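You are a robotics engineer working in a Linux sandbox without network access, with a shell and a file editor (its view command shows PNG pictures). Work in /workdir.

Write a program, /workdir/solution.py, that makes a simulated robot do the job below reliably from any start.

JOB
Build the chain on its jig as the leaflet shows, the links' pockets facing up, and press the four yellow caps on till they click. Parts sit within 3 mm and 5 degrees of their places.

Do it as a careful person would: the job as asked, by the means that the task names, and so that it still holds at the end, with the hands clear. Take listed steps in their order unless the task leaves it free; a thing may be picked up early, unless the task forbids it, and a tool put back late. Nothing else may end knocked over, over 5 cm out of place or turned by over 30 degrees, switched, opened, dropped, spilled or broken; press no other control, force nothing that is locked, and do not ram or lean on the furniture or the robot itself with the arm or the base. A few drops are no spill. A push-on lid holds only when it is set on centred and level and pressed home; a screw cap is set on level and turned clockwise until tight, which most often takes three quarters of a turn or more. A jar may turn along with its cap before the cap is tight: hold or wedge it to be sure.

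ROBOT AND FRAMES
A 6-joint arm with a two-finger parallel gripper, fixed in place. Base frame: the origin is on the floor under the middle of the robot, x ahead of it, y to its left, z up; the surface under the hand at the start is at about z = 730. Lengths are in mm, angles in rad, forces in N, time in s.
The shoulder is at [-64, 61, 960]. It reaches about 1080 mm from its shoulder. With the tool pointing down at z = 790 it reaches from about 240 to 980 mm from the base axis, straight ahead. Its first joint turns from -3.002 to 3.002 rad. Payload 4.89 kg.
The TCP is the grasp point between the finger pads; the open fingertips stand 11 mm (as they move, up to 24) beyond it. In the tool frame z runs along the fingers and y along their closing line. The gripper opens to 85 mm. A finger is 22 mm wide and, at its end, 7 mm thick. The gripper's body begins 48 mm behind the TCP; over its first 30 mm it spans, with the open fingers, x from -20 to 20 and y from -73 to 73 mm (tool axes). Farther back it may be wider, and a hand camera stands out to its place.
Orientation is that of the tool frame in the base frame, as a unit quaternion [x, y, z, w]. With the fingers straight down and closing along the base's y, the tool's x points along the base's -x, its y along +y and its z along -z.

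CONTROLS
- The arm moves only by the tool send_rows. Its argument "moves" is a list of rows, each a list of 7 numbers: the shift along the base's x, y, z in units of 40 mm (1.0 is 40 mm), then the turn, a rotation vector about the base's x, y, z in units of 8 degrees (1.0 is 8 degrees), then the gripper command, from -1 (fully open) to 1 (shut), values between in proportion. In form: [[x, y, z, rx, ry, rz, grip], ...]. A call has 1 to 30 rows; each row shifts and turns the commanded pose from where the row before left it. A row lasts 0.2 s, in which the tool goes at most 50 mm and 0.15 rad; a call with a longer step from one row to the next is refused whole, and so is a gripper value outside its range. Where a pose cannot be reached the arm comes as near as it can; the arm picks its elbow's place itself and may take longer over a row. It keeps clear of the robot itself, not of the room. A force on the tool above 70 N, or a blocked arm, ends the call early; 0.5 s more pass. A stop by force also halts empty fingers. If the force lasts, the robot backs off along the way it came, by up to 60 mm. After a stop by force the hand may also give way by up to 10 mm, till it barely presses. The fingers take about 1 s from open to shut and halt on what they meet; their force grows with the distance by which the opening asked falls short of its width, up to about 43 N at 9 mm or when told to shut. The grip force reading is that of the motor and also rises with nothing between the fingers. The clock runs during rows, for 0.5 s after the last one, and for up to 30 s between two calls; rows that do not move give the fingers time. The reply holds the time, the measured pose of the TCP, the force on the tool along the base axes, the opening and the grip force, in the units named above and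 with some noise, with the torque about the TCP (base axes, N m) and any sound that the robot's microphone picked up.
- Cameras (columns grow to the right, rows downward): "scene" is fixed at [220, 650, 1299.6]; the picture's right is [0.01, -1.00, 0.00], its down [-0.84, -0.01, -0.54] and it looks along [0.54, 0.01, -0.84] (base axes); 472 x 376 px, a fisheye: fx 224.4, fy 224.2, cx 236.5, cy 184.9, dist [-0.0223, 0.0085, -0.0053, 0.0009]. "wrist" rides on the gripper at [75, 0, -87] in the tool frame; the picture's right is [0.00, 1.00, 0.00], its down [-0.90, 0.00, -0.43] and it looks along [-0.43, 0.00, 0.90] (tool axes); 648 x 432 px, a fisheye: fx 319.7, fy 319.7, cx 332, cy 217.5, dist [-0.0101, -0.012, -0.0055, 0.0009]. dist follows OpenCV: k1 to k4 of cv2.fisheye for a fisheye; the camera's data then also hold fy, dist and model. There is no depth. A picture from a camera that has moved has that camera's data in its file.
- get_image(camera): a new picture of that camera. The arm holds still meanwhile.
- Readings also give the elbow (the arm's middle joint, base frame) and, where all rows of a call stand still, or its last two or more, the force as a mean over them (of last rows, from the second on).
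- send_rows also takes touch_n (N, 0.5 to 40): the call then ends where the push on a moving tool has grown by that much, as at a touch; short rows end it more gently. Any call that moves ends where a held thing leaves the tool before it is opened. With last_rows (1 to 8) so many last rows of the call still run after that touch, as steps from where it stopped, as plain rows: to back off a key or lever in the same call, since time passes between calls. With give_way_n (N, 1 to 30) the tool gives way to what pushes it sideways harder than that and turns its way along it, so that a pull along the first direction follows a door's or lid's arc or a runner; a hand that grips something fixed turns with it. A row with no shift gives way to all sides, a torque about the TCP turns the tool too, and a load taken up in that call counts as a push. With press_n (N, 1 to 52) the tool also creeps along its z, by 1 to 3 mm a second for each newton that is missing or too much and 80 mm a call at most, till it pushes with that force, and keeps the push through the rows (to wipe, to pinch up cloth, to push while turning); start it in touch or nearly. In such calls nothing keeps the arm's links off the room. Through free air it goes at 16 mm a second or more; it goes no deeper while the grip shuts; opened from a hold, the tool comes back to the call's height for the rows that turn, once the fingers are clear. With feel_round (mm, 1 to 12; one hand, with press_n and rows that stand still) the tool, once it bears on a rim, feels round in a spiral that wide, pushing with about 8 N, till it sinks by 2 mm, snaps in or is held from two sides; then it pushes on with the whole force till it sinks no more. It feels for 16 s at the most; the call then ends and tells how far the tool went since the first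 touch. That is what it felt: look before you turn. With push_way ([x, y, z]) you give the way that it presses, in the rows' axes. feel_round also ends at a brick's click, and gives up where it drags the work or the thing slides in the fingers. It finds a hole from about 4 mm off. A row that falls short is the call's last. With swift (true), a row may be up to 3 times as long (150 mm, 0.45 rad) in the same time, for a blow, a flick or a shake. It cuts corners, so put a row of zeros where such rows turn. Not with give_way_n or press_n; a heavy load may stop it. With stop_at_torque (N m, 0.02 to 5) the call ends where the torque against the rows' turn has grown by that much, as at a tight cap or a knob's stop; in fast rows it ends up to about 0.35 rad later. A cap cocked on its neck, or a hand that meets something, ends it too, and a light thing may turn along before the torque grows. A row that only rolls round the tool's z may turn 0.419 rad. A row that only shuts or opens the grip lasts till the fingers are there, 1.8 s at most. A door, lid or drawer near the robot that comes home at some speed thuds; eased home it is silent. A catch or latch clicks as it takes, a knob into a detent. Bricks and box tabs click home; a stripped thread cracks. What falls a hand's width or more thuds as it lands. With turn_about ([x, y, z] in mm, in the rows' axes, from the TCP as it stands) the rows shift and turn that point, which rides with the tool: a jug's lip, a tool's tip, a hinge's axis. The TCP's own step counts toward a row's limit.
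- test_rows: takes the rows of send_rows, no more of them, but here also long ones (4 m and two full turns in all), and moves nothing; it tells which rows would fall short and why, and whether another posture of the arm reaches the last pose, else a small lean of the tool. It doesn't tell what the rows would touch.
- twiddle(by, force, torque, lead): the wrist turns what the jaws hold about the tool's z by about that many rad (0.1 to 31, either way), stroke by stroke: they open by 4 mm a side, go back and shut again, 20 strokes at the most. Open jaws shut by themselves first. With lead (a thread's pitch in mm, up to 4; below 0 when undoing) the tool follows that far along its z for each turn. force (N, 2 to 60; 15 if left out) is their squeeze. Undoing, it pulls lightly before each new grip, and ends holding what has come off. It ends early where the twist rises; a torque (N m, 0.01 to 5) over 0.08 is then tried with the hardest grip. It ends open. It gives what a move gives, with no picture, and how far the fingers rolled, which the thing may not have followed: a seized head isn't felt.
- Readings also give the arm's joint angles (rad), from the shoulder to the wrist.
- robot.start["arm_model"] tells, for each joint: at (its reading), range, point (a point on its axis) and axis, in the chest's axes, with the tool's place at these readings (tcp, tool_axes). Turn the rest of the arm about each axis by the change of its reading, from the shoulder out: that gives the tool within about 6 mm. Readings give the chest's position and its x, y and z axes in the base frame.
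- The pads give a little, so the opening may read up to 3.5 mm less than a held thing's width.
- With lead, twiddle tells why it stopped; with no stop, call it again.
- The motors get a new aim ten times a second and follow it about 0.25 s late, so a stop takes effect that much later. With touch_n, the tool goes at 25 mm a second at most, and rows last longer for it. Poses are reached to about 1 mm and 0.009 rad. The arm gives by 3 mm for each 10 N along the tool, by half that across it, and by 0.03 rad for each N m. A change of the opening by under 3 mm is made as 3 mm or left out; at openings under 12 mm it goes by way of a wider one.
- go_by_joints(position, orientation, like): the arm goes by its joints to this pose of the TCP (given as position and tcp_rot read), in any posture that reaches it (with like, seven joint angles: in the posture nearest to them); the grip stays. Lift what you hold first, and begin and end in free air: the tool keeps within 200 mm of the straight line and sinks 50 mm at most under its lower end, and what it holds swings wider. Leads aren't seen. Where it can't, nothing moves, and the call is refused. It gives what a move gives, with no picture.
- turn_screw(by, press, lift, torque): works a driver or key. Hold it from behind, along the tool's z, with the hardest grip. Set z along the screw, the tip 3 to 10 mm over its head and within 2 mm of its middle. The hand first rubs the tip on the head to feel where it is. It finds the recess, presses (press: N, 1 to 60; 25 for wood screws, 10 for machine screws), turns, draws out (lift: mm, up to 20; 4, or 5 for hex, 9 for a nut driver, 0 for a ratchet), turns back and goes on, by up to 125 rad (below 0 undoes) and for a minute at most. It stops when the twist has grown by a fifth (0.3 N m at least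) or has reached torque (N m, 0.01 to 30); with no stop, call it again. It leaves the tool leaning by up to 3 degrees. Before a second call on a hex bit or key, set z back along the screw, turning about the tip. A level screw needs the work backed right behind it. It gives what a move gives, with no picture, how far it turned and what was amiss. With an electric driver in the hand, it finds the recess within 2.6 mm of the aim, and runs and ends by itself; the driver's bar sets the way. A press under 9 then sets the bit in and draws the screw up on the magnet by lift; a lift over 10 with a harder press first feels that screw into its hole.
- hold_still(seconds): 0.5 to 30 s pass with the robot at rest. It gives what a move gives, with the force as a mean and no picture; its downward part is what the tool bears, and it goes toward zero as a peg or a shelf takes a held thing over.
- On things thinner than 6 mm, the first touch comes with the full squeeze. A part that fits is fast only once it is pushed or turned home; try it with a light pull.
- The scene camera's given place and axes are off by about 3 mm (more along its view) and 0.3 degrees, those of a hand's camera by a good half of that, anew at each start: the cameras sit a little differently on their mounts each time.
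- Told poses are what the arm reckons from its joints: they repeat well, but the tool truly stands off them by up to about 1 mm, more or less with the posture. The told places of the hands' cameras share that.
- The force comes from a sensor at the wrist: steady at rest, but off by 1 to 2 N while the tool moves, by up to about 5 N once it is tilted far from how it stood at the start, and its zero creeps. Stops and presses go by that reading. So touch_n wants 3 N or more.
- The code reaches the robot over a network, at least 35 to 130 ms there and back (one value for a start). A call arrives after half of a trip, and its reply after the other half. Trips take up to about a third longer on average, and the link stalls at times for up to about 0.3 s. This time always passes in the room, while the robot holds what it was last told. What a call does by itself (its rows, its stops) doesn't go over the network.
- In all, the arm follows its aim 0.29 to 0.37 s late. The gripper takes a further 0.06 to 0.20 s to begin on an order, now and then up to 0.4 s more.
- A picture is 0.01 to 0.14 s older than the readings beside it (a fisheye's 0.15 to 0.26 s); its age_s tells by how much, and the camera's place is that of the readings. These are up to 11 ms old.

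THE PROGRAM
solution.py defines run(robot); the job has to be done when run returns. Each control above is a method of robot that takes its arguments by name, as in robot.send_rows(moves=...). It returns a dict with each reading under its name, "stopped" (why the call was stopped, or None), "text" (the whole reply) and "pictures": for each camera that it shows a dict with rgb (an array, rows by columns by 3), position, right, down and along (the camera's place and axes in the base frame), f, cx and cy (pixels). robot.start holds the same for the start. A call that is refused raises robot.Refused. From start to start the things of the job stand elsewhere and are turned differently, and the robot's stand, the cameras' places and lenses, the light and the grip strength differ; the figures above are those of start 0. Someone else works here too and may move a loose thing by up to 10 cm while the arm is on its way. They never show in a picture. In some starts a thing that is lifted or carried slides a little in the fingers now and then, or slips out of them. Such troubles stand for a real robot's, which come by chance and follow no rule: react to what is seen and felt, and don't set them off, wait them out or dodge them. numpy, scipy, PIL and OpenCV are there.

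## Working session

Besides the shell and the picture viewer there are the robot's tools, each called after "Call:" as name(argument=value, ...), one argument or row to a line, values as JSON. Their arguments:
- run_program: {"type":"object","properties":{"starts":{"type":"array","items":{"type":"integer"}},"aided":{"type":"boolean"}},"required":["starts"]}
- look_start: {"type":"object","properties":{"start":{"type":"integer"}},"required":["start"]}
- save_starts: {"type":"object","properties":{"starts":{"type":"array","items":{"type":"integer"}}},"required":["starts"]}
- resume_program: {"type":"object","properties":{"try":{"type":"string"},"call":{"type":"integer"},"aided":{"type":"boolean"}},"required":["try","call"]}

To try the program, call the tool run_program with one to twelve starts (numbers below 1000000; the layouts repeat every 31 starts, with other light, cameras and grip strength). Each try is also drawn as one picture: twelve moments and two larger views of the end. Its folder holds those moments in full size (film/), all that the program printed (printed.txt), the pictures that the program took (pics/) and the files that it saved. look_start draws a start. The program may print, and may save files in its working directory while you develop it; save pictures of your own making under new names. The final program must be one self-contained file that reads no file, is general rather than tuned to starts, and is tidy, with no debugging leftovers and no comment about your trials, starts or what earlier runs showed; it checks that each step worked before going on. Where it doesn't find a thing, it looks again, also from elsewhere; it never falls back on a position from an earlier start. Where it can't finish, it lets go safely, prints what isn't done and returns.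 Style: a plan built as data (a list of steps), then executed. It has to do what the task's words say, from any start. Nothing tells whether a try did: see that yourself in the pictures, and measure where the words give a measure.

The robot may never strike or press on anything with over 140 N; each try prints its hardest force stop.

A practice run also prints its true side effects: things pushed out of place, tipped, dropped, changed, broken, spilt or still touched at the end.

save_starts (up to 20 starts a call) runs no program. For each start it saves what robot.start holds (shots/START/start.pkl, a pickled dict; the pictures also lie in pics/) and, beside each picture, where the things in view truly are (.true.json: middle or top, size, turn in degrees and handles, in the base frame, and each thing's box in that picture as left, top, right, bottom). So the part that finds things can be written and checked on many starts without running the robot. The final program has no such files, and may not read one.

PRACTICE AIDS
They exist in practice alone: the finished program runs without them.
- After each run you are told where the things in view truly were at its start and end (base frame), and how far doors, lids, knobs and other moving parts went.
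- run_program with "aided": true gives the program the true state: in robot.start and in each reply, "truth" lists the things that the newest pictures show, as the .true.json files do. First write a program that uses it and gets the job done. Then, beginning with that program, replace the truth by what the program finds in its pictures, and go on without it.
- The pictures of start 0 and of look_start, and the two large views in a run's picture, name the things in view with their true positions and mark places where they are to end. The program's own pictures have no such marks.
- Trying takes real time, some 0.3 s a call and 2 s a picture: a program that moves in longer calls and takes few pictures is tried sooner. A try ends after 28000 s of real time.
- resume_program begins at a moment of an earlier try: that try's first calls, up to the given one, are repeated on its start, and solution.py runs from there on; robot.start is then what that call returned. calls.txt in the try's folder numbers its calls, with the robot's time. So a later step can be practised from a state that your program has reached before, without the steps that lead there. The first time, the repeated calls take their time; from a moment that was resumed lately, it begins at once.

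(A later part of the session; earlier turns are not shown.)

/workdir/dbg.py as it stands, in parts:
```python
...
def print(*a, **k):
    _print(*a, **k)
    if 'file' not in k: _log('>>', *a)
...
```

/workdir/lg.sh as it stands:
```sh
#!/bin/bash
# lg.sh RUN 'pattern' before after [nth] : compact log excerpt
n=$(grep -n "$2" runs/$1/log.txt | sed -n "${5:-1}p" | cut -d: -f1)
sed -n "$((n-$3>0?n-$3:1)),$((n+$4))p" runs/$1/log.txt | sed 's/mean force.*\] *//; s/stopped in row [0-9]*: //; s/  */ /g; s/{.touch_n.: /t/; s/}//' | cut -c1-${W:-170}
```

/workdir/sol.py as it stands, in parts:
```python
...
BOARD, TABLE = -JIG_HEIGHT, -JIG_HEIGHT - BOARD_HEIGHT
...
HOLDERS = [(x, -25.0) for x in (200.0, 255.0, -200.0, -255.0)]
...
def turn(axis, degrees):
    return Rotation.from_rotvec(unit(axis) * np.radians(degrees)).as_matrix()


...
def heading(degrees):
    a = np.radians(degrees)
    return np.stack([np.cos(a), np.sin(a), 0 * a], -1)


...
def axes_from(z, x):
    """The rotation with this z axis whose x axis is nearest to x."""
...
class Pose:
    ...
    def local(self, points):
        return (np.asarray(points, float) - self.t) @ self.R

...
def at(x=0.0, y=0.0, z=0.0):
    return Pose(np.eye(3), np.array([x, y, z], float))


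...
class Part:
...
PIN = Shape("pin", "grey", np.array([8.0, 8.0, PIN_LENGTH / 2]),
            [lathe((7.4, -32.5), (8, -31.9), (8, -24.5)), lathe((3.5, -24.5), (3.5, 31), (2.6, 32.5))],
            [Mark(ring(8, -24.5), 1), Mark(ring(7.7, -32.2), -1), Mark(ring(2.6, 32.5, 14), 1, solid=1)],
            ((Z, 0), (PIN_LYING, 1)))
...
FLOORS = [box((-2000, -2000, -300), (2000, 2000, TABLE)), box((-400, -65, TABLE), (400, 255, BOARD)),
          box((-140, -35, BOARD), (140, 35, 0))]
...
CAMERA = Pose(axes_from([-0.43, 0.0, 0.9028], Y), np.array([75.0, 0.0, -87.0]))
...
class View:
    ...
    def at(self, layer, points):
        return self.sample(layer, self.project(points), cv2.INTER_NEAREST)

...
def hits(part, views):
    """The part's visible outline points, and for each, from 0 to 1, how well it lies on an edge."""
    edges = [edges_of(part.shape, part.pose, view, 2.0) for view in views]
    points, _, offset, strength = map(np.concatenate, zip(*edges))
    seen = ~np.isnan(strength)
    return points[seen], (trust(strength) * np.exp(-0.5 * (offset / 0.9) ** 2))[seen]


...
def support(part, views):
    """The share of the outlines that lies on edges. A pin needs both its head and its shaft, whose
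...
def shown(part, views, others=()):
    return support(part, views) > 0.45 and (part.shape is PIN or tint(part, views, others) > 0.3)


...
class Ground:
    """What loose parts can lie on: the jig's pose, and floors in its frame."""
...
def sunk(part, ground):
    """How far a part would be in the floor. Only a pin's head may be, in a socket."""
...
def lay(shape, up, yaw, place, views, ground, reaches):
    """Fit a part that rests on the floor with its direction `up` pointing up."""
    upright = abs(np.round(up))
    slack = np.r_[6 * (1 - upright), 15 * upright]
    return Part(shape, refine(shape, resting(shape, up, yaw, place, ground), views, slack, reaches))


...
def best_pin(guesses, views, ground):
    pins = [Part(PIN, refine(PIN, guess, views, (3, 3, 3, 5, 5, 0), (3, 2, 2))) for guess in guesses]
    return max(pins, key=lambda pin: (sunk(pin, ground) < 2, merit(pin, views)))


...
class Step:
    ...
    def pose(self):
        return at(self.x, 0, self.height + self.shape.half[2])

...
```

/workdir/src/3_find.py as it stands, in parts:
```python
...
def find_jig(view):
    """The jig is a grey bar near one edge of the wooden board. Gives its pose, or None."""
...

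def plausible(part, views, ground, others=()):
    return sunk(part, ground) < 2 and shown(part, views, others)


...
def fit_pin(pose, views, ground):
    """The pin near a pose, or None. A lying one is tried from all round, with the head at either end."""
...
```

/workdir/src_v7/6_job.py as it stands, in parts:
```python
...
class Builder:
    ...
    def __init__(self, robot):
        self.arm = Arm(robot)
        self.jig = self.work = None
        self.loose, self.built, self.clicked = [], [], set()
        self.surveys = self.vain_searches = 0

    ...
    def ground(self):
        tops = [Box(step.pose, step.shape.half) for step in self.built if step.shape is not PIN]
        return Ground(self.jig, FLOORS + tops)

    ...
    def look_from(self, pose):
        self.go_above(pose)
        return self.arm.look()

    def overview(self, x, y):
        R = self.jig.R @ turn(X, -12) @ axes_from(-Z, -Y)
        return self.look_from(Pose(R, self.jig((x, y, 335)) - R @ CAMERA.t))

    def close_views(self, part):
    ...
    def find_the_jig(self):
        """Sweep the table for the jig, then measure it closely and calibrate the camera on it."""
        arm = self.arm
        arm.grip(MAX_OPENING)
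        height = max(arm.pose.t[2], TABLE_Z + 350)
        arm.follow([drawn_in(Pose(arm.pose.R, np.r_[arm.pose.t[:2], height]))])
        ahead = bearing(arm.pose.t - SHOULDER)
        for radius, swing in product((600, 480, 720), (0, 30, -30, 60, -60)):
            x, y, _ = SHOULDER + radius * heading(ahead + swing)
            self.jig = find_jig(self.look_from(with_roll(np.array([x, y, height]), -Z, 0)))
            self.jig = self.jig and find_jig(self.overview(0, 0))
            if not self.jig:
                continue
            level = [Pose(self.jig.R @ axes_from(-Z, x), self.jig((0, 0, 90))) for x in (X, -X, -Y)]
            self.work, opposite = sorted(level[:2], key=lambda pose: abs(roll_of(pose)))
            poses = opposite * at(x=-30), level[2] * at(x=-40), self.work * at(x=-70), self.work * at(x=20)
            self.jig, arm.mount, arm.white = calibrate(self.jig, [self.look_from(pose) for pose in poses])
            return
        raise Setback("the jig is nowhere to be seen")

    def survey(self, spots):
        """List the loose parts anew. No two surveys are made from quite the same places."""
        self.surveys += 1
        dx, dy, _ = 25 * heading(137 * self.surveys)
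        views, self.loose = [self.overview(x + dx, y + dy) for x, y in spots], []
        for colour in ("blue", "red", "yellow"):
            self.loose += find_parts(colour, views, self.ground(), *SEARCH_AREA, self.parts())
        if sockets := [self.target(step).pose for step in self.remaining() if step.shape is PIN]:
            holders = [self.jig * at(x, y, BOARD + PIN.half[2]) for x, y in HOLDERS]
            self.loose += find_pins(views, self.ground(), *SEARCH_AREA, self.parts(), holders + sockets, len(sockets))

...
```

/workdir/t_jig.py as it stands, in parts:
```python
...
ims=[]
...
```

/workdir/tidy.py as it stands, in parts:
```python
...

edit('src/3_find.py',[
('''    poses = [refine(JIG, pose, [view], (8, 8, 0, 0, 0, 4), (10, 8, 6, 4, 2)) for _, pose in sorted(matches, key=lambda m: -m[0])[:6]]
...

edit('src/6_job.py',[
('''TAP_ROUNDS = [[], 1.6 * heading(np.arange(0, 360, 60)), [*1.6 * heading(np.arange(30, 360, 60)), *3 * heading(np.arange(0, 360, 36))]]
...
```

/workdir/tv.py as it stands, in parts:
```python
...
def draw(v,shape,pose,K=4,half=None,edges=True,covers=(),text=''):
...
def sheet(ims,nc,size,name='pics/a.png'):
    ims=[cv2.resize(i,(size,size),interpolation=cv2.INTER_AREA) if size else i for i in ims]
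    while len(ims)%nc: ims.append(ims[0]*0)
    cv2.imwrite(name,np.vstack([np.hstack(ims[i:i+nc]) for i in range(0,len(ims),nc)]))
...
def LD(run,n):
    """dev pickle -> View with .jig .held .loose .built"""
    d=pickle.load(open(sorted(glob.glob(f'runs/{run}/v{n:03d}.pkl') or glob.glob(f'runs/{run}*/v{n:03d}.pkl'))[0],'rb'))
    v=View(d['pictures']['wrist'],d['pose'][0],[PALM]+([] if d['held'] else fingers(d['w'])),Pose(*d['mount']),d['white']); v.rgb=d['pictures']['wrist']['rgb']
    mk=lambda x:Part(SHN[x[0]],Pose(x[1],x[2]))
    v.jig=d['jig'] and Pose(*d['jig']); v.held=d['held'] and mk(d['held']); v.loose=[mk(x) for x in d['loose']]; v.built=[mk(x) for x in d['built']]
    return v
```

```bash
cd /workdir && grep -n "work_on\|survey\|= measure\|>>\|  pick" runs/021_start109/log.txt | sed -n 1,40p | cut -c1-60,300-520 | head -40; grep -n "survey" runs/021_start109/log.txt | head -5 | grep -o "pin\[[^]]*\]T[0-9]*" | tr '\n' ' '
```

```text
16:  work_on ===== pin 1 into its socket real 29
23:  = survey 14 blue link[-413.5   94.1  -21.2]T21 blue lin7  114.8  -17. ]T0 cap[-34.7 150.9 -17. ]T0 pin[255.7 -25.1  10.3]T2 pin[201.  -25.4   8.5]T0 pin[-199.8  -25.3    8.5]T0
29:  = measure True pin[-199.7  -25.3   10. ]T0
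30:  pick pitch 0 roll 1 open 21 tool [-199.7  -25.4   38. ]
56:  work_on ===== pin 2 into its socket real 227
62:  = measure True pin[199.9 -24.7   8.5]T0
63:  pick pitch 0 roll 25 open 21 tool [199.9 -24.7  36.4] h
87:  work_on ===== pin 3 into its socket real 271
93:  = measure True pin[254.6 -24.8   8.5]T0
94:  pick pitch 0 roll 6 open 21 tool [254.6 -24.8  36.4] he
119:  work_on ===== pin 4 into its socket real 315
126:  = survey 11 blue link[-414.2   94.1  -21.6]T21 blue li0.7  114.9  -17. ]T0 cap[-34.7 151.  -17. ]T0
139:  = survey 11 blue link[-413.    94.2  -20. ]T21 blue li.8  114.8  -15.1]T2 cap[-34.9 150.9 -15.2]T2
140:>> pin 4 into its socket: no pin can be seen and reached
160:  = survey 12 blue link[-413.7   93.8  -20.9]T21 blue li5 -82.8 -28. ]T0 cap[-130.8  114.7  -17. ]T0 pin[-255.4  -25.7    8.5]T0
161:  work_on ===== pin 4 into its socket real 549
167:  = measure True pin[-255.   -25.2    9.7]T1
168:  pick pitch 1 roll 6 open 21 tool [-254.8  -25.3   37.7
196:  work_on ===== lower blue link onto pins 1 and 2 real 6
202:  = measure True blue link[-200.4   89.8  -16. ]T0
203:  pick pitch 0 roll 14 open 46 tool [-200.4   89.8    1.
228:  work_on ===== lower blue link onto pins 3 and 4 real 6
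234:  = measure True blue link[ 85.4 203.2 -16. ]T0
235:  pick pitch 0 roll 83 open 46 tool [ 85.4 203.2   1.2] 
263:  work_on ===== roller onto pin 1 real 713
269:  = measure True roller[-209.   -59.7  -13.8]T29
270:  pick pitch 29 roll -18 open 42 tool [-206.   -67.5    
278:>> roller onto pin 1: the roller slipped out of the fing
297:  = survey 9 blue link[-414.3   94.2  -21.8]T21 blue lin
298:  work_on ===== roller onto pin 1 real 773
304:  = measure True roller[-199.4  -74.   -20.3]T37
305:  pick pitch 37 roll 19 open 42 tool [-199.4  -84.6   -6
329:  work_on ===== roller onto pin 4 real 833
335:  = measure True roller[395.6 -82.5 -28. ]T0
336:  pick pitch 0 roll -39 open 42 tool [395.6 -82.5 -10.5]
360:  work_on ===== red link onto pins 2 and 3 real 883
366:  = measure True red link[-305.   134.9  -16. ]T0
367:  pick pitch 0 roll 16 open 46 tool [-305.   134.9    1.
393:  work_on ===== upper blue link onto pins 1 and 2 real 9
399:  = measure True blue link[269.6  90.3 -16. ]T0
pin[255.7 -25.1  10.3]T2 pin[201.  -25.4   8.5]T0 pin[-199.8  -25.3    8.5]T0 pin[-255.4  -25.7    8.5]T0 
```

```bash
cd /workdir && grep -n "work_on\|= measure\|>>\|  pick\|inspect\|let_go" runs/021_start106/log.txt | grep -A16 -B4 "roller onto pin 4 real" | head -34 | cut -c1-170; ./lg.sh 021_start100 'made out' 6 1 | cut -c1-150
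```

```text
258:  = measure True roller[-240.1 -124.3  -28. ]T0
259:  pick pitch 0 roll 7 open 42 tool [-240.1 -124.3  -10.5] held [ 0.  -0.  17.5] pitch -0.0 roll 0.0 rest None
268:  = inspect sup 0.63 [ 0.3  0.  17.7] pitch 0.1 roll -0.0 
274:  let_go roller[-102.1   -0.1   23.6]T0
284:  work_on ===== roller onto pin 4 real 448
290:  = measure True roller[372.3 -47.2 -14.6]T26
291:  pick pitch 26 roll -8 open 35 tool [369.9 -51.1   4.2] held [ 4.  0. 19.] pitch 0.0 roll 0.0 rest None
302:>> roller onto pin 4: the roller has swung in the fingers
305:  let_go roller[219.9  80.4 -15.8]T0
327:  work_on ===== roller onto pin 4 real 527
333:  = measure True roller[221.2  79.7 -16. ]T0
334:  pick pitch 0 roll 4 open 42 tool [221.2  79.7   1.5] held [ 0.   0.  17.5] pitch 0.0 roll 0.0 rest None
342:>> roller onto pin 4: the fingers missed the roller
362:  work_on ===== roller onto pin 4 real 590
368:  = measure True roller[162.4 145.2 -16. ]T0
369:  pick pitch 0 roll -6 open 42 tool [162.4 145.2   1.5] held [ 0.   0.  17.5] pitch 0.0 roll -0.0 rest None
378:  = inspect sup 0.65 [-0.7  0.1 17.9] pitch 0.9 roll -0.0 
383:  let_go roller[102.2   0.6  23.7]T0
393:  work_on ===== red link onto pins 2 and 3 real 644
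399:  = measure True red link[-350.2  187.   -16. ]T0
400:  pick pitch 23 roll 22 open 46 tool [-350.1  187.8    2.9] held [ 8.   0.  17.2] pitch -22.5 roll -0.0 rest (array([219.3,  80.5,   2.9]), 23)
409:  let_go red link[219.   81.1 -15.3]T0
414:  work_on ===== red link onto pins 2 and 3 real 678
420:  = measure True red link[218.8  80.7 -16. ]T0
421:  pick pitch 0 roll -80 open 46 tool [218.8  80.7   1.2] held [-0.  -0.  17.2] pitch 0.0 roll -0.0 rest None
430:  = inspect sup 0.84 [-0.3  0.2 17.2] pitch 0.4 roll -0.0 
437:  let_go red link[ 0.3  0.2 23.8]T0
448:  work_on ===== upper blue link onto pins 1 and 2 real 727
454:  = measure True blue link[-271.3  112.2  -16. ]T0
455:  pick pitch 0 roll 7 open 46 tool [-271.3  112.2    1.2] held [-0.   0.  17.2] pitch -0.0 roll -0.0 rest None
 c386 t713 n2 d[ 0.7 0.6 -51.8] t8 -> [275.4 215.3 37.7] w32.1 F[0.8, -0.3, 0.5] 
 c387 t715 n1 d[ 0.1 -0.1 -35.8] t6 -> [276.1 215.3 1.5] w32.1 F[1.0, -0.4, 0.4] 
 c388 t717 n2 d[0. 0. 0.] -> [276.1 215.3 1.5] w17.6 F[1.0, -0.1, 0.6] 
 = pick [ 0.2 0. 18.5] pitch 0.0 roll -0.0
 c389 t721 n16 d[-270.1 72.4 101. ] -> [ 33.8 74.5 103. ] w13.2 F[0.7, -0.4, -0.1] 
 c390 pic v080
>> cap onto pin 3: the cap can't be made out in the fingers
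 c391 t724 n9 d[-146.7 240.1 -0.5] -> [-240. 140. 101.4] w13.2 F[1.1, -0.6, -0.2] 
```

```bash
cd /workdir && grep -n "pic v0[0-4]\|survey\|>>" runs/021_start109/log.txt | awk -F'pic ' '{printf "%s ", ($2==""? "|" : $2)}'; cat > t_hold.py <<'E'
from tv import *
import sys
run=sys.argv[1]; ims=[]
for grp in sys.argv[2:]:
    ns=[int(x) for x in grp.split(',')]; vs=[LD(run,n) for n in ns]; jig=vs[-1].jig; g=Ground(jig,FLOORS)
    p=jig*at(-255,-25,BOARD+PIN.half[2])
    pin=best_pin([p],vs,g); flat=lay(PIN,Z,0,p.t,vs,g,(3,2))
    for nm,q in (('nominal',Part(PIN,p)),('free',pin),('flat',flat)):
        pts,f=hits(q,vs); head=np.hypot(*pts[:,:2].T)>5
        print(grp,nm,jig.local(q.pose.t).round(1),'sup %.2f head %.2f shaft %.2f'%(support(q,vs),f[head].mean(),f[~head].mean()),['%.2f'%support(q,[v]) for v in vs],'sunk %.1f'%sunk(q,g))
    for v,n in zip(vs,ns):
        if v.at(v.clear,p.t): ims.append(draw(v,PIN,flat.pose,K=5,half=28,text=str(n)))
sheet(ims,6,270)
E

```

```text
v001 v002 v003 v004 v005 v006 v007 v008 v009 | v010 v011 v012 v013 v014 v015 v016 v017 v018 v019 v020 v021 v022 v023 v024 | v025 v026 v027 v028 v029 v030 | | v031 v032 v033 v034 v035 v036 | v037 v038 v039 v040 v041 v042 v043 v044 v045 v046 v047 v048 v049 | | | | 
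```

```bash
cd /workdir && python3 t_hold.py 021_start109 7,8,9 22,23,24 25,26,27,28,29,30 34,35,36 37,38
```

```text
7,8,9 nominal [-255.   -25.     8.5] sup 0.32 head 0.32 shaft 0.85 ['0.25', '0.42', '0.00'] sunk 0.0
7,8,9 free [-255.   -25.3    9.5] sup 0.35 head 0.35 shaft 0.91 ['0.22', '0.49', '0.00'] sunk 0.0
7,8,9 flat [-255.3  -25.4    8.5] sup 0.34 head 0.34 shaft 0.86 ['0.21', '0.47', '0.00'] sunk 0.0
22,23,24 nominal [-255.   -25.     8.5] sup 0.30 head 0.30 shaft 0.83 ['0.24', '0.19', '0.00'] sunk 0.0
22,23,24 free [-254.3  -25.7    9.9] sup 0.38 head 0.38 shaft 0.95 ['0.30', '0.23', '0.00'] sunk 0.0
22,23,24 flat [-255.   -25.7    8.5] sup 0.34 head 0.34 shaft 0.94 ['0.32', '0.20', '0.00'] sunk 0.0
25,26,27,28,29,30 nominal [-255.   -25.     8.5] sup 0.29 head 0.29 shaft 0.82 ['0.46', '0.10', '0.49', '0.00', '0.00', '0.16'] sunk 0.0
25,26,27,28,29,30 free [-255.3  -25.3   10.3] sup 0.33 head 0.33 shaft 0.83 ['0.53', '0.09', '0.55', '0.00', '0.00', '0.23'] sunk 0.0
25,26,27,28,29,30 flat [-255.   -25.3    8.5] sup 0.28 head 0.28 shaft 0.83 ['0.44', '0.07', '0.50', '0.00', '0.00', '0.15'] sunk 0.0
34,35,36 nominal [-255.   -25.     8.5] sup 0.50 head 0.50 shaft 0.76 ['0.41', '0.44', '0.08'] sunk 0.0
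34,35,36 free [-254.7  -25.6    9.9] sup 0.49 head 0.49 shaft 0.89 ['0.53', '0.54', '0.00'] sunk 0.0
34,35,36 flat [-255.4  -25.7    8.5] sup 0.50 head 0.50 shaft 0.86 ['0.50', '0.50', '0.07'] sunk 0.0
37,38 nominal [-255.   -25.     8.5] sup 0.72 head 0.72 shaft 0.84 ['0.77', '0.67'] sunk 0.0
37,38 free [-254.9  -25.2    9.8] sup 0.81 head 0.81 shaft 0.90 ['0.86', '0.76'] sunk 0.0
37,38 flat [-255.1  -25.     8.5] sup 0.74 head 0.74 shaft 0.81 ['0.78', '0.70'] sunk 0.0
```

View /workdir/pics/a.png

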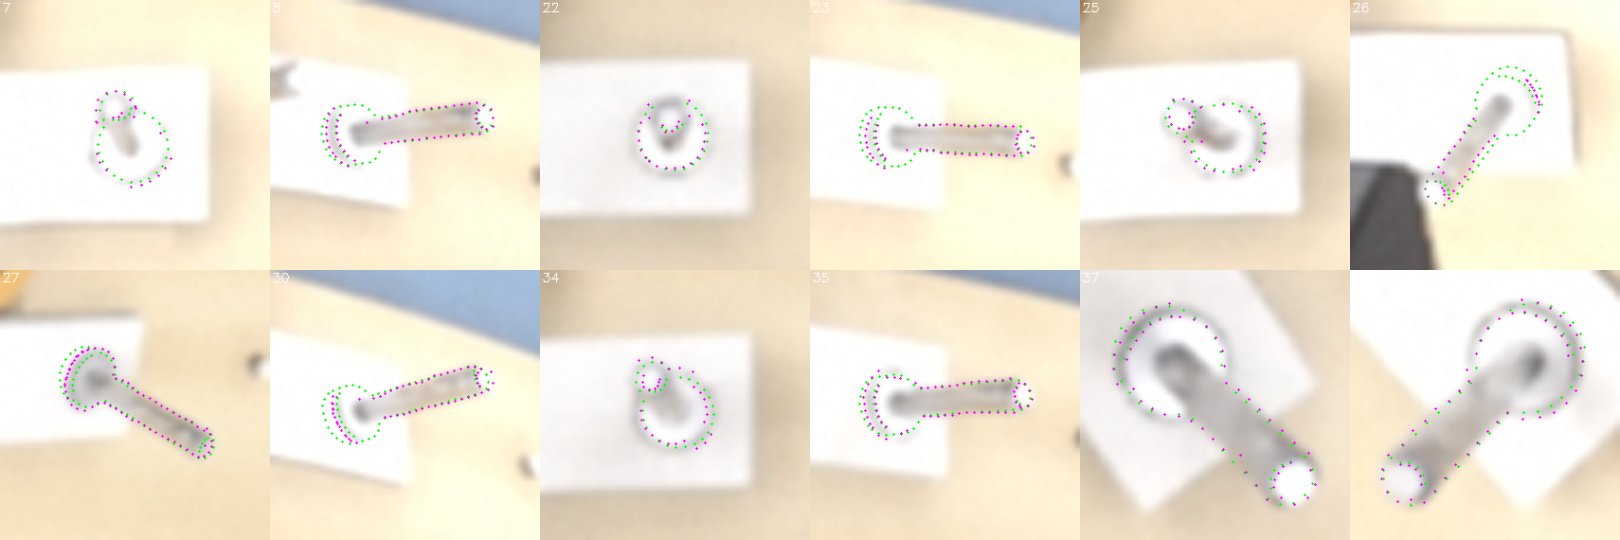

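```bash
cd /workdir && cat > t_hold2.py <<'E'
from tv import *
import sys,os,re
from multiprocessing import Pool
def one(d):
    run=os.path.basename(d); out=[]; pics=[]; k=0
    for l in open(d+'/log.txt'):
        if m:=re.search(r'pic v(\d+)',l): pics.append(int(m[1]))
        if '= survey' in l:
            k+=1
            if k>4: break
            vs=[v for v in (LD(run,n) for n in pics[-6:]) if v.jig is not None and abs(v.jig.local(v.camera.t)[2]-335)<10]
            vs=vs[-3:]; jig=vs[-1].jig; g=Ground(jig,FLOORS)
            for x,y in HOLDERS:
                p=jig*at(x,y,BOARD+PIN.half[2]); r=[]
                for q in (best_pin([p],vs,g),lay(PIN,Z,0,p.t,vs,g,(3,2))):
                    pts,f=hits(q,vs); head=np.hypot(*pts[:,:2].T)>5
                    r.append((f[~head].sum()/max((~head).sum(),15),f[head].sum()/max(head.sum(),15)))
                out.append((run,k,x,*max(r)))
    return out
with Pool(2) as P: A=sum(P.map(one,sorted(glob.glob('runs/019_start*')+glob.glob('runs/02[01]_start*'))),[])
s=np.array([a[3] for a in A]); print(len(A),np.histogram(s,np.arange(0,1.01,.1))[0])
print('first survey (all full): shaft',np.sort([a[3] for a in A if a[1]==1])[:8].round(2),'head',np.sort([a[4] for a in A if a[1]==1])[:12].round(2))
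print([(a[0][-3:],a[1],a[2],round(a[3],2),round(a[4],2)) for a in A if .3<a[3]<.55])
E
OMP_NUM_THREADS=1 python3 t_hold2.py 2>&1 | sed 's/np.float64//g'
```

```text
284 [38 95  3  1  0  0  2  5 77 63]
first survey (all full): shaft [0.68 0.77 0.77 0.77 0.78 0.79 0.81 0.81] head [0.35 0.45 0.45 0.51 0.51 0.52 0.53 0.53 0.53 0.54 0.55 0.55]
[('t62', 2, 200.0, (0.36), (0.59))]
```

```bash
cd /workdir && python3 - <<'E'
p='src/3_find.py'; s=open(p).read()
old='''def plausible(part, views, ground, others=()):
    return sunk(part, ground) < 2 and shown(part, views, others)
'''
new='''def in_a_holder(part, views, ground):
    """Whether a pin stands in a holder. The white holder may outshine its head, so the shaft decides."""
    ends = ground.jig.local(part.pose(np.outer((-1, 1), PIN.half[2] * Z)))
    if part.shape is not PIN or np.linalg.norm(ends[:, None, :2] - HOLDERS, axis=-1).max(0).min() > 5:
        return False
    points, found = hits(part, views)
    shaft = np.hypot(points[:, 0], points[:, 1]) < 5
    return found[shaft].sum() / max(shaft.sum(), 15) > 0.52


def plausible(part, views, ground, others=()):
    return sunk(part, ground) < 2 and (shown(part, views, others) or in_a_holder(part, views, ground))
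'''
assert old in s; open(p,'w').write(s.replace(old,new))
p='src/6_job.py'; s=open(p).read()
old='''    def overview(self, x, y):
        R = self.jig.R @ turn(X, -12) @ axes_from(-Z, -Y)
        return self.look_from(Pose(R, self.jig((x, y, 335)) - R @ CAMERA.t))
'''
new='''    def overviews(self, spots):
        """Pictures from high over the board; no two rounds are made from quite the same places."""
        self.rounds += 1
        R, aside = self.jig.R @ turn(X, -12) @ axes_from(-Z, -Y), 25 * heading(137 * self.rounds)
        return [self.look_from(Pose(R, self.jig(aside + (x, y, 335)) - R @ CAMERA.t)) for x, y in spots]
'''
assert old in s; s=s.replace(old,new)
s=s.replace("find_jig(self.overview(0, 0))","find_jig(*self.overviews([(0, 0)]))")
old='''        """List the loose parts anew. No two surveys are made from quite the same places."""
        self.surveys += 1
        dx, dy, _ = 25 * heading(137 * self.surveys)
        views, self.loose = [self.overview(x + dx, y + dy) for x, y in spots], []
'''
new='''        """List the loose parts anew."""
        views, self.loose = self.overviews(spots), []
'''
assert old in s; s=s.replace(old,new).replace("self.surveys = self.vain_searches = 0","self.rounds = self.vain_searches = 0")
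open(p,'w').write(s)
E
grep -n "overview\|surveys" src/*.py dbg.py x_inject.py; ./build.sh dbg.py; python3 - <<'E'
from tv import *
for ns in ((7,8,9),(22,23,24)):
    vs=[LD('021_start109',n) for n in ns]; jig=vs[-1].jig; g=Ground(jig,FLOORS)
    print([ (p:=fit_pin(jig*at(x,y,BOARD+PIN.half[2]),vs,g)) and jig.local(p.pose.t).round(1).tolist() for x,y in HOLDERS])
for r,n in (('021_start122',3),('021_start124',2)): print(find_jig(LD(r,n)).t)
E
```

```text
src/6_job.py:113:    def overviews(self, spots):
src/6_job.py:144:            self.jig = self.jig and find_jig(*self.overviews([(0, 0)]))
src/6_job.py:156:        views, self.loose = self.overviews(spots), []
[[201.0, -25.4, 8.5], [255.7, -25.1, 10.3], [-199.8, -25.3, 8.5], [-255.3, -25.4, 8.5]]
[None, None, None, [-254.3, -25.7, 9.9]]
[391.64381048 574.03631183 766.        ]
[464.11623498 505.28207254 766.        ]
```

Call:
run_program(
  starts=[122,124,688,1000,1012,1085,1025,1063,1079,1096,1070,1119],
)

```text
start 122: the program ran to its end; ended at 742 s after 405 calls; force stops 0; side effects: none; picture: runs/029_start122/film.png
truly, at the start (base frame, mm): chain pin middle [233.0, 699.0, 775.0], turned -45.0 degrees; chain pin middle [194.0, 738.0, 775.0], turned -45.0 degrees; chain pin middle [515.0, 416.0, 775.0], turned -45.0 degrees; chain pin middle [554.0, 378.0, 775.0], turned -45.0 degrees; blue link middle [262.0, 796.0, 750.0], turned -62.0 degrees; blue link middle [730.0, 474.0, 750.0], turned -127.0 degrees; blue link middle [457.0, 782.0, 750.0], turned 15.0 degrees; blue link middle [578.0, 648.0, 750.0], turned 73.0 degrees; red link middle [201.0, 928.0, 750.0], turned 96.0 degrees; bronze roller middle [123.0, 888.0, 744.0], turned -164.0 degrees; bronze roller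 middle [560.0, 453.0, 750.0], turned -71.0 degrees; pin cap middle [649.0, 393.0, 749.0], turned 118.0 degrees; pin cap middle [700.0, 434.0, 749.0], turned 22.0 degrees; pin cap middle [513.0, 707.0, 749.0], turned -53.0 degrees; pin cap middle [612.0, 535.0, 749.0], turned 141.0 degrees
truly, at the end (base frame, mm): blue link middle [344.0, 624.0, 806.0], turned 45.0 degrees; blue link middle [441.0, 528.0, 806.0], turned 45.0 degrees; blue link middle [440.0, 528.0, 774.0], turned 45.0 degrees; blue link middle [344.0, 624.0, 774.0], turned -135.0 degrees; red link middle [392.0, 576.0, 790.0], turned -135.0 degrees; bronze roller middle [465.0, 504.0, 790.0], turned -42.0 degrees; pin cap middle [416.0, 552.0, 821.0], turned -137.0 degrees; pin cap middle [465.0, 504.0, 821.0], turned 125.0 degrees; pin cap middle [320.0, 648.0, 821.0], turned 35.0 degrees; pin cap middle [368.0, 600.0, 821.0], turned -114.0 degrees; chain jig middle [392.0, 576.0, 754.0], turned -45.0 degrees; chain kit board middle [459.0, 643.0, 740.0], turned -45.0 degrees; leaflet middle [631.0, 848.0, 863.0], turned -45.0 degrees

start 124: the program ran to its end; ended at 965 s after 492 calls; force stops 0; side effects: none; picture: runs/029_start124/film.png
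truly, at the start (base frame, mm): chain pin middle [303.0, 629.0, 775.0], turned -45.0 degrees; chain pin middle [264.0, 668.0, 775.0], turned -45.0 degrees; chain pin middle [586.0, 346.0, 775.0], turned -45.0 degrees; chain pin middle [625.0, 307.0, 775.0], turned -45.0 degrees; blue link middle [279.0, 777.0, 750.0], turned -113.0 degrees; blue link middle [808.0, 436.0, 750.0], turned 39.0 degrees; blue link middle [447.0, 761.0, 750.0], turned -27.0 degrees; blue link middle [705.0, 469.0, 750.0], turned 149.0 degrees; red link middle [312.0, 899.0, 750.0], turned -35.0 degrees; bronze roller middle [380.0, 481.0, 744.0], turned 123.0 degrees; bronze roller middle [708.0, 200.0, 750.0], turned 10.0 degrees; pin cap middle [809.0, 290.0, 749.0], turned -119.0 degrees; pin cap middle [694.0, 383.0, 749.0], turned -84.0 degrees; pin cap middle [593.0, 600.0, 749.0], turned 145.0 degrees; pin cap middle [674.0, 558.0, 749.0], turned -136.0 degrees; chain jig middle [462.0, 505.0, 754.0], turned -45.0 degrees
truly, at the end (base frame, mm): blue link middle [415.0, 554.0, 806.0], turned -135.0 degrees; blue link middle [511.0, 457.0, 806.0], turned 45.0 degrees; blue link middle [511.0, 457.0, 774.0], turned -135.0 degrees; blue link middle [415.0, 554.0, 774.0], turned 45.0 degrees; red link middle [463.0, 506.0, 790.0], turned -135.0 degrees; bronze roller middle [391.0, 578.0, 790.0], turned 29.0 degrees; bronze roller middle [535.0, 433.0, 790.0], turned 29.0 degrees; pin cap middle [535.0, 433.0, 821.0], turned -179.0 degrees; pin cap middle [487.0, 481.0, 821.0], turned -149.0 degrees; pin cap middle [391.0, 578.0, 821.0], turned 59.0 degrees; pin cap middle [439.0, 530.0, 821.0], turned 153.0 degrees; chain jig middle [463.0, 505.0, 754.0], turned -45.0 degrees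; chain kit board middle [530.0, 572.0, 740.0], turned -45.0 degrees; leaflet middle [717.0, 759.0, 863.0], turned -45.0 degrees
lower blue link onto pins 3 and 4: the fingers missed the blue link
lower blue link onto pins 3 and 4: the blue link slipped out of the fingers
roller onto pin 4: the roller has swung in the fingers
upper blue link onto pins 3 and 4: the blue link slipped out of the fingers

start 688: the program ran to its end; ended at 801 s after 428 calls; force stops 0; side effects: none; picture: runs/029_start688/film.png
truly, at the start (base frame, mm): chain pin middle [374.0, 629.0, 775.0], turned -45.0 degrees; chain pin middle [335.0, 668.0, 775.0], turned -45.0 degrees; chain pin middle [657.0, 346.0, 775.0], turned -45.0 degrees; chain pin middle [696.0, 307.0, 775.0], turned -45.0 degrees; blue link middle [492.0, 830.0, 750.0], turned -118.0 degrees; blue link middle [863.0, 291.0, 750.0], turned -48.0 degrees; blue link middle [501.0, 712.0, 750.0], turned -145.0 degrees; blue link middle [748.0, 567.0, 750.0], turned -153.0 degrees; red link middle [324.0, 816.0, 750.0], turned -25.0 degrees; bronze roller middle [299.0, 620.0, 738.0], turned -44.0 degrees; bronze roller middle [465.0, 433.0, 738.0], turned 5.0 degrees; pin cap middle [798.0, 349.0, 749.0], turned 70.0 degrees; pin cap middle [867.0, 398.0, 749.0], turned 36.0 degrees; pin cap middle [496.0, 624.0, 749.0], turned -29.0 degrees; pin cap middle [647.0, 486.0, 749.0], turned -59.0 degrees
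truly, at the end (base frame, mm): blue link middle [582.0, 457.0, 806.0], turned 45.0 degrees; blue link middle [485.0, 554.0, 806.0], turned -135.0 degrees; blue link middle [485.0, 554.0, 774.0], turned 45.0 degrees; blue link middle [582.0, 457.0, 774.0], turned 45.0 degrees; red link middle [533.0, 505.0, 790.0], turned -135.0 degrees; bronze roller middle [606.0, 433.0, 790.0], turned -133.0 degrees; bronze roller middle [461.0, 578.0, 790.0], turned -72.0 degrees; pin cap middle [557.0, 481.0, 821.0], turned 11.0 degrees; pin cap middle [606.0, 433.0, 821.0], turned -24.0 degrees; pin cap middle [509.0, 529.0, 821.0], turned -106.0 degrees; pin cap middle [461.0, 578.0, 821.0], turned -151.0 degrees; chain jig middle [533.0, 505.0, 754.0], turned -45.0 degrees; chain kit board middle [600.0, 572.0, 740.0], turned -45.0 degrees; leaflet middle [787.0, 759.0, 863.0], turned -45.0 degrees

start 1000: the program ran to its end; ended at 891 s after 453 calls; force stops 0; side effects: none; picture: runs/029_start1000/film.png
truly, at the start (base frame, mm): chain pin middle [339.0, 664.0, 775.0], turned -45.0 degrees; chain pin middle [300.0, 703.0, 775.0], turned -45.0 degrees; chain pin middle [622.0, 381.0, 775.0], turned -45.0 degrees; chain pin middle [660.0, 342.0, 775.0], turned -45.0 degrees; blue link middle [359.0, 776.0, 750.0], turned 59.0 degrees; blue link middle [870.0, 424.0, 750.0], turned 52.0 degrees; blue link middle [704.0, 622.0, 750.0], turned -163.0 degrees; blue link middle [635.0, 522.0, 750.0], turned 29.0 degrees; red link middle [284.0, 870.0, 750.0], turned 27.0 degrees; bronze roller middle [227.0, 687.0, 738.0], turned -156.0 degrees; bronze roller middle [635.0, 297.0, 744.0], turned -146.0 degrees; pin cap middle [788.0,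 354.0, 749.0], turned -144.0 degrees; pin cap middle [589.0, 689.0, 749.0], turned -69.0 degrees; pin cap middle [462.0, 760.0, 749.0], turned 66.0 degrees; chain jig middle [498.0, 540.0, 754.0], turned -45.0 degrees
truly, at the end (base frame, mm): blue link middle [546.0, 492.0, 774.0], turned -135.0 degrees; blue link middle [450.0, 589.0, 806.0], turned 45.0 degrees; blue link middle [547.0, 493.0, 806.0], turned 45.0 degrees; blue link middle [450.0, 589.0, 774.0], turned -135.0 degrees; red link middle [498.0, 541.0, 790.0], turned -135.0 degrees; bronze roller middle [571.0, 469.0, 790.0], turned 84.0 degrees; bronze roller middle [426.0, 613.0, 790.0], turned 143.0 degrees; pin cap middle [522.0, 517.0, 821.0], turned 156.0 degrees; pin cap middle [570.0, 468.0, 821.0], turned -153.0 degrees; pin cap middle [426.0, 613.0, 821.0], turned -157.0 degrees; pin cap middle [474.0, 565.0, 821.0], turned -36.0 degrees; chain jig middle [498.0, 540.0, 754.0], turned -45.0 degrees; chain kit board middle [565.0, 607.0, 740.0], turned -45.0 degrees; leaflet middle [752.0, 795.0, 863.0], turned -45.0 degrees
roller onto pin 4: the fingers missed the roller

start 1012: the program ran to its end; ended at 740 s after 405 calls; force stops 0; side effects: none; picture: runs/029_start1012/film.png
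truly, at the start (base frame, mm): chain pin middle [233.0, 699.0, 775.0], turned -45.0 degrees; chain pin middle [194.0, 738.0, 775.0], turned -45.0 degrees; chain pin middle [515.0, 417.0, 775.0], turned -45.0 degrees; chain pin middle [554.0, 378.0, 775.0], turned -45.0 degrees; blue link middle [264.0, 830.0, 750.0], turned -45.0 degrees; blue link middle [660.0, 410.0, 750.0], turned 56.0 degrees; blue link middle [286.0, 752.0, 750.0], turned 150.0 degrees; blue link middle [621.0, 639.0, 750.0], turned 14.0 degrees; red link middle [169.0, 896.0, 750.0], turned -44.0 degrees; bronze roller middle [82.0, 727.0, 738.0], turned 152.0 degrees; bronze roller middle [427.0, 369.0, 738.0], turned 30.0 degrees; pin cap middle [697.0, 543.0, 749.0], turned -122.0 degrees; pin cap middle [768.0, 458.0, 749.0], turned -67.0 degrees; pin cap middle [486.0, 697.0, 749.0], turned -65.0 degrees; pin cap middle [497.0, 579.0, 749.0], turned 50.0 degrees
truly, at the end (base frame, mm): blue link middle [344.0, 625.0, 806.0], turned 45.0 degrees; blue link middle [440.0, 529.0, 806.0], turned -135.0 degrees; blue link middle [344.0, 624.0, 774.0], turned -135.0 degrees; blue link middle [440.0, 528.0, 774.0], turned 45.0 degrees; red link middle [392.0, 577.0, 790.0], turned 45.0 degrees; bronze roller middle [464.0, 504.0, 790.0], turned -148.0 degrees; bronze roller middle [320.0, 649.0, 790.0], turned 135.0 degrees; pin cap middle [416.0, 552.0, 821.0], turned -22.0 degrees; pin cap middle [464.0, 504.0, 821.0], turned 35.0 degrees; pin cap middle [368.0, 600.0, 821.0], turned 24.0 degrees; pin cap middle [320.0, 648.0, 821.0], turned 154.0 degrees; chain jig middle [392.0, 576.0, 754.0], turned -45.0 degrees; chain kit board middle [459.0, 643.0, 740.0], turned -45.0 degrees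; leaflet middle [653.0, 831.0, 863.0], turned -46.0 degrees
upper blue link onto pins 3 and 4: the fingers missed the blue link

start 1085: the program ran to its end; ended at 724 s after 394 calls; force stops 0; side effects: none; picture: runs/029_start1085/film.png
truly, at the start (base frame, mm): chain pin middle [303.0, 629.0, 775.0], turned -45.0 degrees; chain pin middle [264.0, 668.0, 775.0], turned -45.0 degrees; chain pin middle [586.0, 346.0, 775.0], turned -45.0 degrees; blue link middle [279.0, 777.0, 750.0], turned -113.0 degrees; blue link middle [808.0, 436.0, 750.0], turned 39.0 degrees; blue link middle [447.0, 761.0, 750.0], turned -26.0 degrees; blue link middle [705.0, 469.0, 750.0], turned 150.0 degrees; red link middle [312.0, 899.0, 750.0], turned -35.0 degrees; bronze roller middle [380.0, 481.0, 744.0], turned 123.0 degrees
truly, at the end (base frame, mm): blue link middle [415.0, 553.0, 806.0], turned -135.0 degrees; blue link middle [511.0, 458.0, 806.0], turned 45.0 degrees; blue link middle [511.0, 457.0, 774.0], turned -135.0 degrees; blue link middle [414.0, 554.0, 774.0], turned 45.0 degrees; red link middle [463.0, 506.0, 790.0], turned -135.0 degrees; bronze roller middle [390.0, 578.0, 790.0], turned 31.0 degrees; bronze roller middle [535.0, 434.0, 790.0], turned -32.0 degrees; pin cap middle [535.0, 434.0, 821.0], turned -179.0 degrees; pin cap middle [487.0, 481.0, 821.0], turned -147.0 degrees; pin cap middle [390.0, 578.0, 821.0], turned 59.0 degrees; pin cap middle [439.0, 530.0, 821.0], turned 151.0 degrees; chain jig middle [462.0, 505.0, 754.0], turned -45.0 degrees; chain kit board middle [530.0, 572.0, 740.0], turned -45.0 degrees; leaflet middle [717.0, 759.0, 863.0], turned -45.0 degrees

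start 1025: the program ran to its end; ended at 771 s after 402 calls; force stops 0; side effects: none; picture: runs/029_start1025/film.png
truly, at the start (base frame, mm): chain pin middle [374.0, 629.0, 775.0], turned -45.0 degrees; chain pin middle [335.0, 668.0, 775.0], turned -45.0 degrees; chain pin middle [657.0, 346.0, 775.0], turned -45.0 degrees; chain pin middle [696.0, 307.0, 775.0], turned -45.0 degrees; blue link middle [351.0, 849.0, 750.0], turned 60.0 degrees; blue link middle [746.0, 394.0, 750.0], turned -13.0 degrees; blue link middle [602.0, 679.0, 750.0], turned -131.0 degrees; blue link middle [685.0, 556.0, 750.0], turned 135.0 degrees; red link middle [472.0, 835.0, 750.0], turned 65.0 degrees; bronze roller middle [212.0, 740.0, 750.0], turned 126.0 degrees; bronze roller middle [792.0, 263.0, 750.0], turned 51.0 degrees; pin cap middle [753.0, 534.0, 749.0], turned -58.0 degrees; pin cap middle [596.0, 571.0, 749.0], turned -163.0 degrees; chain jig middle [533.0, 505.0, 754.0], turned -45.0 degrees; chain kit board middle [600.0, 572.0, 740.0], turned -45.0 degrees
truly, at the end (base frame, mm): blue link middle [582.0, 458.0, 806.0], turned -135.0 degrees; blue link middle [486.0, 554.0, 806.0], turned -135.0 degrees; blue link middle [582.0, 457.0, 774.0], turned -135.0 degrees; blue link middle [485.0, 554.0, 774.0], turned 45.0 degrees; red link middle [534.0, 505.0, 790.0], turned 45.0 degrees; bronze roller middle [606.0, 434.0, 790.0], turned 4.0 degrees; bronze roller middle [462.0, 578.0, 790.0], turned -9.0 degrees; pin cap middle [558.0, 481.0, 821.0], turned 116.0 degrees; pin cap middle [606.0, 433.0, 821.0], turned -90.0 degrees; pin cap middle [509.0, 530.0, 821.0], turned -133.0 degrees; pin cap middle [461.0, 578.0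, 821.0], turned 119.0 degrees; chain jig middle [533.0, 505.0, 754.0], turned -45.0 degrees; chain kit board middle [600.0, 572.0, 740.0], turned -45.0 degrees; leaflet middle [775.0, 774.0, 863.0], turned -45.0 degrees

start 1063: the program ran to its end; ended at 657 s after 365 calls; force stops 0; side effects: none; picture: runs/029_start1063/film.png
truly, at the start (base frame, mm): chain pin middle [374.0, 629.0, 775.0], turned -45.0 degrees; chain pin middle [335.0, 668.0, 775.0], turned -45.0 degrees; chain pin middle [657.0, 346.0, 775.0], turned -45.0 degrees; chain pin middle [696.0, 307.0, 775.0], turned -45.0 degrees; blue link middle [406.0, 759.0, 750.0], turned -45.0 degrees; blue link middle [788.0, 378.0, 750.0], turned -45.0 degrees; blue link middle [651.0, 567.0, 750.0], turned 160.0 degrees; blue link middle [520.0, 690.0, 750.0], turned 116.0 degrees; red link middle [289.0, 820.0, 750.0], turned 108.0 degrees; bronze roller middle [402.0, 469.0, 738.0], turned 48.0 degrees; bronze roller middle [544.0, 379.0, 738.0], turned -137.0 degrees; pin cap middle [865.0, 388.0, 749.0], turned 95.0 degrees; pin cap middle [875.0, 315.0, 749.0], turned 73.0 degrees; pin cap middle [646.0, 677.0, 749.0], turned -121.0 degrees; pin cap middle [720.0, 444.0, 749.0], turned 137.0 degrees
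truly, at the end (base frame, mm): blue link middle [486.0, 553.0, 806.0], turned -135.0 degrees; blue link middle [582.0, 457.0, 806.0], turned -135.0 degrees; blue link middle [485.0, 553.0, 774.0], turned 45.0 degrees; blue link middle [582.0, 457.0, 774.0], turned 45.0 degrees; red link middle [534.0, 505.0, 790.0], turned 45.0 degrees; bronze roller middle [606.0, 433.0, 790.0], turned -42.0 degrees; pin cap middle [558.0, 481.0, 821.0], turned 31.0 degrees; pin cap middle [606.0, 433.0, 821.0], turned 14.0 degrees; pin cap middle [509.0, 529.0, 821.0], turned 151.0 degrees; pin cap middle [462.0, 578.0, 821.0], turned 62.0 degrees; chain jig middle [533.0, 505.0, 754.0], turned -45.0 degrees; chain kit board middle [600.0, 572.0, 740.0], turned -45.0 degrees; leaflet middle [836.0, 718.0, 863.0], turned -45.0 degrees

start 1079: the program ran to its end; ended at 798 s after 428 calls; force stops 0; side effects: none; picture: runs/029_start1079/film.png
truly, at the start (base frame, mm): chain pin middle [233.0, 629.0, 775.0], turned -45.0 degrees; chain pin middle [194.0, 668.0, 775.0], turned -45.0 degrees; chain pin middle [515.0, 346.0, 775.0], turned -45.0 degrees; chain pin middle [554.0, 307.0, 775.0], turned -45.0 degrees; blue link middle [276.0, 784.0, 750.0], turned -59.0 degrees; blue link middle [701.0, 302.0, 750.0], turned 25.0 degrees; blue link middle [526.0, 668.0, 750.0], turned -115.0 degrees; blue link middle [591.0, 477.0, 750.0], turned 108.0 degrees; red link middle [234.0, 853.0, 750.0], turned 124.0 degrees; bronze roller middle [107.0, 774.0, 750.0], turned 26.0 degrees; bronze roller middle [438.0, 291.0, 738.0], turned -40.0 degrees; pin cap middle [409.0, 579.0, 749.0], turned -166.0 degrees; pin cap middle [491.0, 618.0, 749.0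], turned 113.0 degrees; chain jig middle [392.0, 505.0, 754.0], turned -45.0 degrees
truly, at the end (base frame, mm): blue link middle [344.0, 554.0, 806.0], turned -135.0 degrees; blue link middle [440.0, 457.0, 806.0], turned 45.0 degrees; blue link middle [440.0, 457.0, 774.0], turned -135.0 degrees; blue link middle [344.0, 554.0, 774.0], turned 45.0 degrees; red link middle [392.0, 505.0, 790.0], turned 45.0 degrees; bronze roller middle [465.0, 434.0, 790.0], turned -71.0 degrees; bronze roller middle [320.0, 578.0, 790.0], turned -100.0 degrees; pin cap middle [464.0, 433.0, 821.0], turned -142.0 degrees; pin cap middle [416.0, 481.0, 821.0], turned 25.0 degrees; pin cap middle [320.0, 578.0, 821.0], turned 110.0 degrees; pin cap middle [368.0, 530.0, 821.0], turned 24.0 degrees; chain jig middle [392.0, 505.0, 754.0], turned -45.0 degrees; chain kit board middle [459.0, 572.0, 740.0], turned -45.0 degrees; leaflet middle [661.0, 752.0, 863.0], turned -45.0 degrees
upper blue link onto pins 1 and 2: the blue link slipped out of the fingers
cap onto pin 3: the cap can't be made out in the fingers

start 1096: the program ran to its end; ended at 1089 s after 524 calls; force stops 0; side effects: none; picture: runs/029_start1096/film.png
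truly, at the start (base frame, mm): chain pin middle [303.0, 699.0, 775.0], turned -45.0 degrees; chain pin middle [264.0, 738.0, 775.0], turned -45.0 degrees; chain pin middle [586.0, 417.0, 775.0], turned -45.0 degrees; chain pin middle [625.0, 378.0, 775.0], turned -45.0 degrees; blue link middle [307.0, 871.0, 750.0], turned -114.0 degrees; blue link middle [805.0, 348.0, 749.0], turned -113.0 degrees; blue link middle [586.0, 690.0, 750.0], turned -101.0 degrees; blue link middle [520.0, 802.0, 750.0], turned 64.0 degrees; red link middle [392.0, 903.0, 750.0], turned 46.0 degrees; bronze roller middle [208.0, 877.0, 750.0], turned -13.0 degrees; bronze roller middle [480.0, 425.0, 738.0], turned 154.0 degrees; pin cap middle [886.0, 379.0, 737.0], turned 120.0 degrees; pin cap middle [798.0, 453.0, 749.0], turned 70.0 degrees; pin cap middle [381.0, 794.0, 749.0], turned 67.0 degrees; pin cap middle [515.0, 726.0, 749.0], turned 79.0 degrees; chain jig middle [462.0, 576.0, 754.0], turned -45.0 degrees
truly, at the end (base frame, mm): blue link middle [415.0, 625.0, 806.0], turned 45.0 degrees; blue link middle [511.0, 528.0, 806.0], turned -135.0 degrees; blue link middle [414.0, 624.0, 774.0], turned -135.0 degrees; blue link middle [510.0, 528.0, 774.0], turned 45.0 degrees; red link middle [463.0, 577.0, 790.0], turned -135.0 degrees; bronze roller middle [535.0, 504.0, 790.0], turned -140.0 degrees; bronze roller middle [390.0, 649.0, 790.0], turned 79.0 degrees; pin cap middle [535.0, 504.0, 821.0], turned 134.0 degrees; pin cap middle [487.0, 552.0, 821.0], turned -6.0 degrees; pin cap middle [439.0, 601.0, 821.0], turned -37.0 degrees; pin cap middle [390.0, 648.0, 821.0], turned -13.0 degrees; chain jig middle [462.0, 576.0, 754.0], turned -45.0 degrees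; chain kit board middle [530.0, 643.0, 740.0], turned -45.0 degrees; leaflet middle [712.0, 846.0, 863.0], turned -45.0 degrees
lower blue link onto pins 3 and 4: the blue link slipped out of the fingers
roller onto pin 4: the fingers missed the roller
roller onto pin 4: the roller slipped out of the fingers

start 1070: the program ran to its end; ended at 793 s after 407 calls; force stops 0; side effects: none; picture: runs/029_start1070/film.png
truly, at the start (base frame, mm): chain pin middle [268.0, 664.0, 775.0], turned -45.0 degrees; chain pin middle [229.0, 703.0, 775.0], turned -45.0 degrees; chain pin middle [551.0, 381.0, 775.0], turned -45.0 degrees; chain pin middle [590.0, 342.0, 775.0], turned -45.0 degrees; blue link middle [201.0, 899.0, 745.0], turned -54.0 degrees; blue link middle [682.0, 413.0, 750.0], turned -45.0 degrees; blue link middle [349.0, 745.0, 750.0], turned -45.0 degrees; blue link middle [631.0, 623.0, 750.0], turned 45.0 degrees; red link middle [307.0, 851.0, 750.0], turned -41.0 degrees; bronze roller middle [235.0, 643.0, 750.0], turned -155.0 degrees; pin cap middle [509.0, 672.0, 749.0], turned 78.0 degrees; chain jig middle [427.0, 540.0, 754.0], turned -45.0 degrees; chain kit board middle [494.0, 607.0, 740.0], turned -45.0 degrees
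truly, at the end (base frame, mm): blue link middle [476.0, 493.0, 806.0], turned -135.0 degrees; blue link middle [380.0, 589.0, 806.0], turned -135.0 degrees; blue link middle [379.0, 589.0, 774.0], turned -135.0 degrees; blue link middle [475.0, 493.0, 774.0], turned 45.0 degrees; red link middle [427.0, 541.0, 790.0], turned -135.0 degrees; bronze roller middle [355.0, 613.0, 790.0], turned 118.0 degrees; bronze roller middle [499.0, 469.0, 790.0], turned -150.0 degrees; pin cap middle [452.0, 517.0, 821.0], turned 77.0 degrees; pin cap middle [499.0, 469.0, 821.0], turned -37.0 degrees; pin cap middle [355.0, 613.0, 821.0], turned -14.0 degrees; pin cap middle [403.0, 565.0, 821.0], turned 94.0 degrees; chain jig middle [427.0, 540.0, 754.0], turned -45.0 degrees; chain kit board middle [494.0, 608.0, 740.0], turned -45.0 degrees; leaflet middle [700.0, 781.0, 863.0], turned -46.0 degrees
lower blue link onto pins 3 and 4: the fingers met something on their way to the blue link

start 1119: the program ran to its end; ended at 858 s after 433 calls; force stops 0; side effects: none; picture: runs/029_start1119/film.png
truly, at the start (base frame, mm): chain pin middle [339.0, 593.0, 775.0], turned -45.0 degrees; chain pin middle [300.0, 632.0, 775.0], turned -45.0 degrees; chain pin middle [622.0, 310.0, 775.0], turned -45.0 degrees; chain pin middle [660.0, 272.0, 775.0], turned -45.0 degrees; blue link middle [349.0, 771.0, 750.0], turned -165.0 degrees; blue link middle [849.0, 259.0, 750.0], turned 139.0 degrees; blue link middle [537.0, 684.0, 750.0], turned 127.0 degrees; blue link middle [738.0, 445.0, 750.0], turned 138.0 degrees; red link middle [446.0, 797.0, 750.0], turned -133.0 degrees; bronze roller middle [186.0, 715.0, 750.0], turned -129.0 degrees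; bronze roller middle [655.0, 175.0, 738.0], turned -146.0 degrees; pin cap middle [793.0, 437.0, 749.0], turned -57.0 degrees; pin cap middle [479.0, 577.0, 749.0], turned -2.0 degrees; pin cap middle [626.0, 500.0, 749.0], turned 104.0 degrees; chain jig middle [498.0, 470.0, 754.0], turned -45.0 degrees
truly, at the end (base frame, mm): blue link middle [450.0, 518.0, 806.0], turned 45.0 degrees; blue link middle [546.0, 422.0, 806.0], turned 45.0 degrees; blue link middle [450.0, 518.0, 774.0], turned 45.0 degrees; blue link middle [546.0, 422.0, 774.0], turned 45.0 degrees; red link middle [498.0, 470.0, 790.0], turned 45.0 degrees; bronze roller middle [570.0, 398.0, 790.0], turned 119.0 degrees; bronze roller middle [426.0, 543.0, 790.0], turned 153.0 degrees; pin cap middle [570.0, 398.0, 821.0], turned -9.0 degrees; pin cap middle [522.0, 446.0, 821.0], turned -115.0 degrees; pin cap middle [426.0, 542.0, 821.0], turned -73.0 degrees; pin cap middle [474.0, 494.0, 821.0], turned 26.0 degrees; chain jig middle [498.0, 470.0, 754.0], turned -45.0 degrees; chain kit board middle [565.0, 537.0, 740.0], turned -45.0 degrees; leaflet middle [783.0, 699.0, 863.0], turned -44.0 degrees
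pin 3 into its socket: the pin slipped out of the fingers
```

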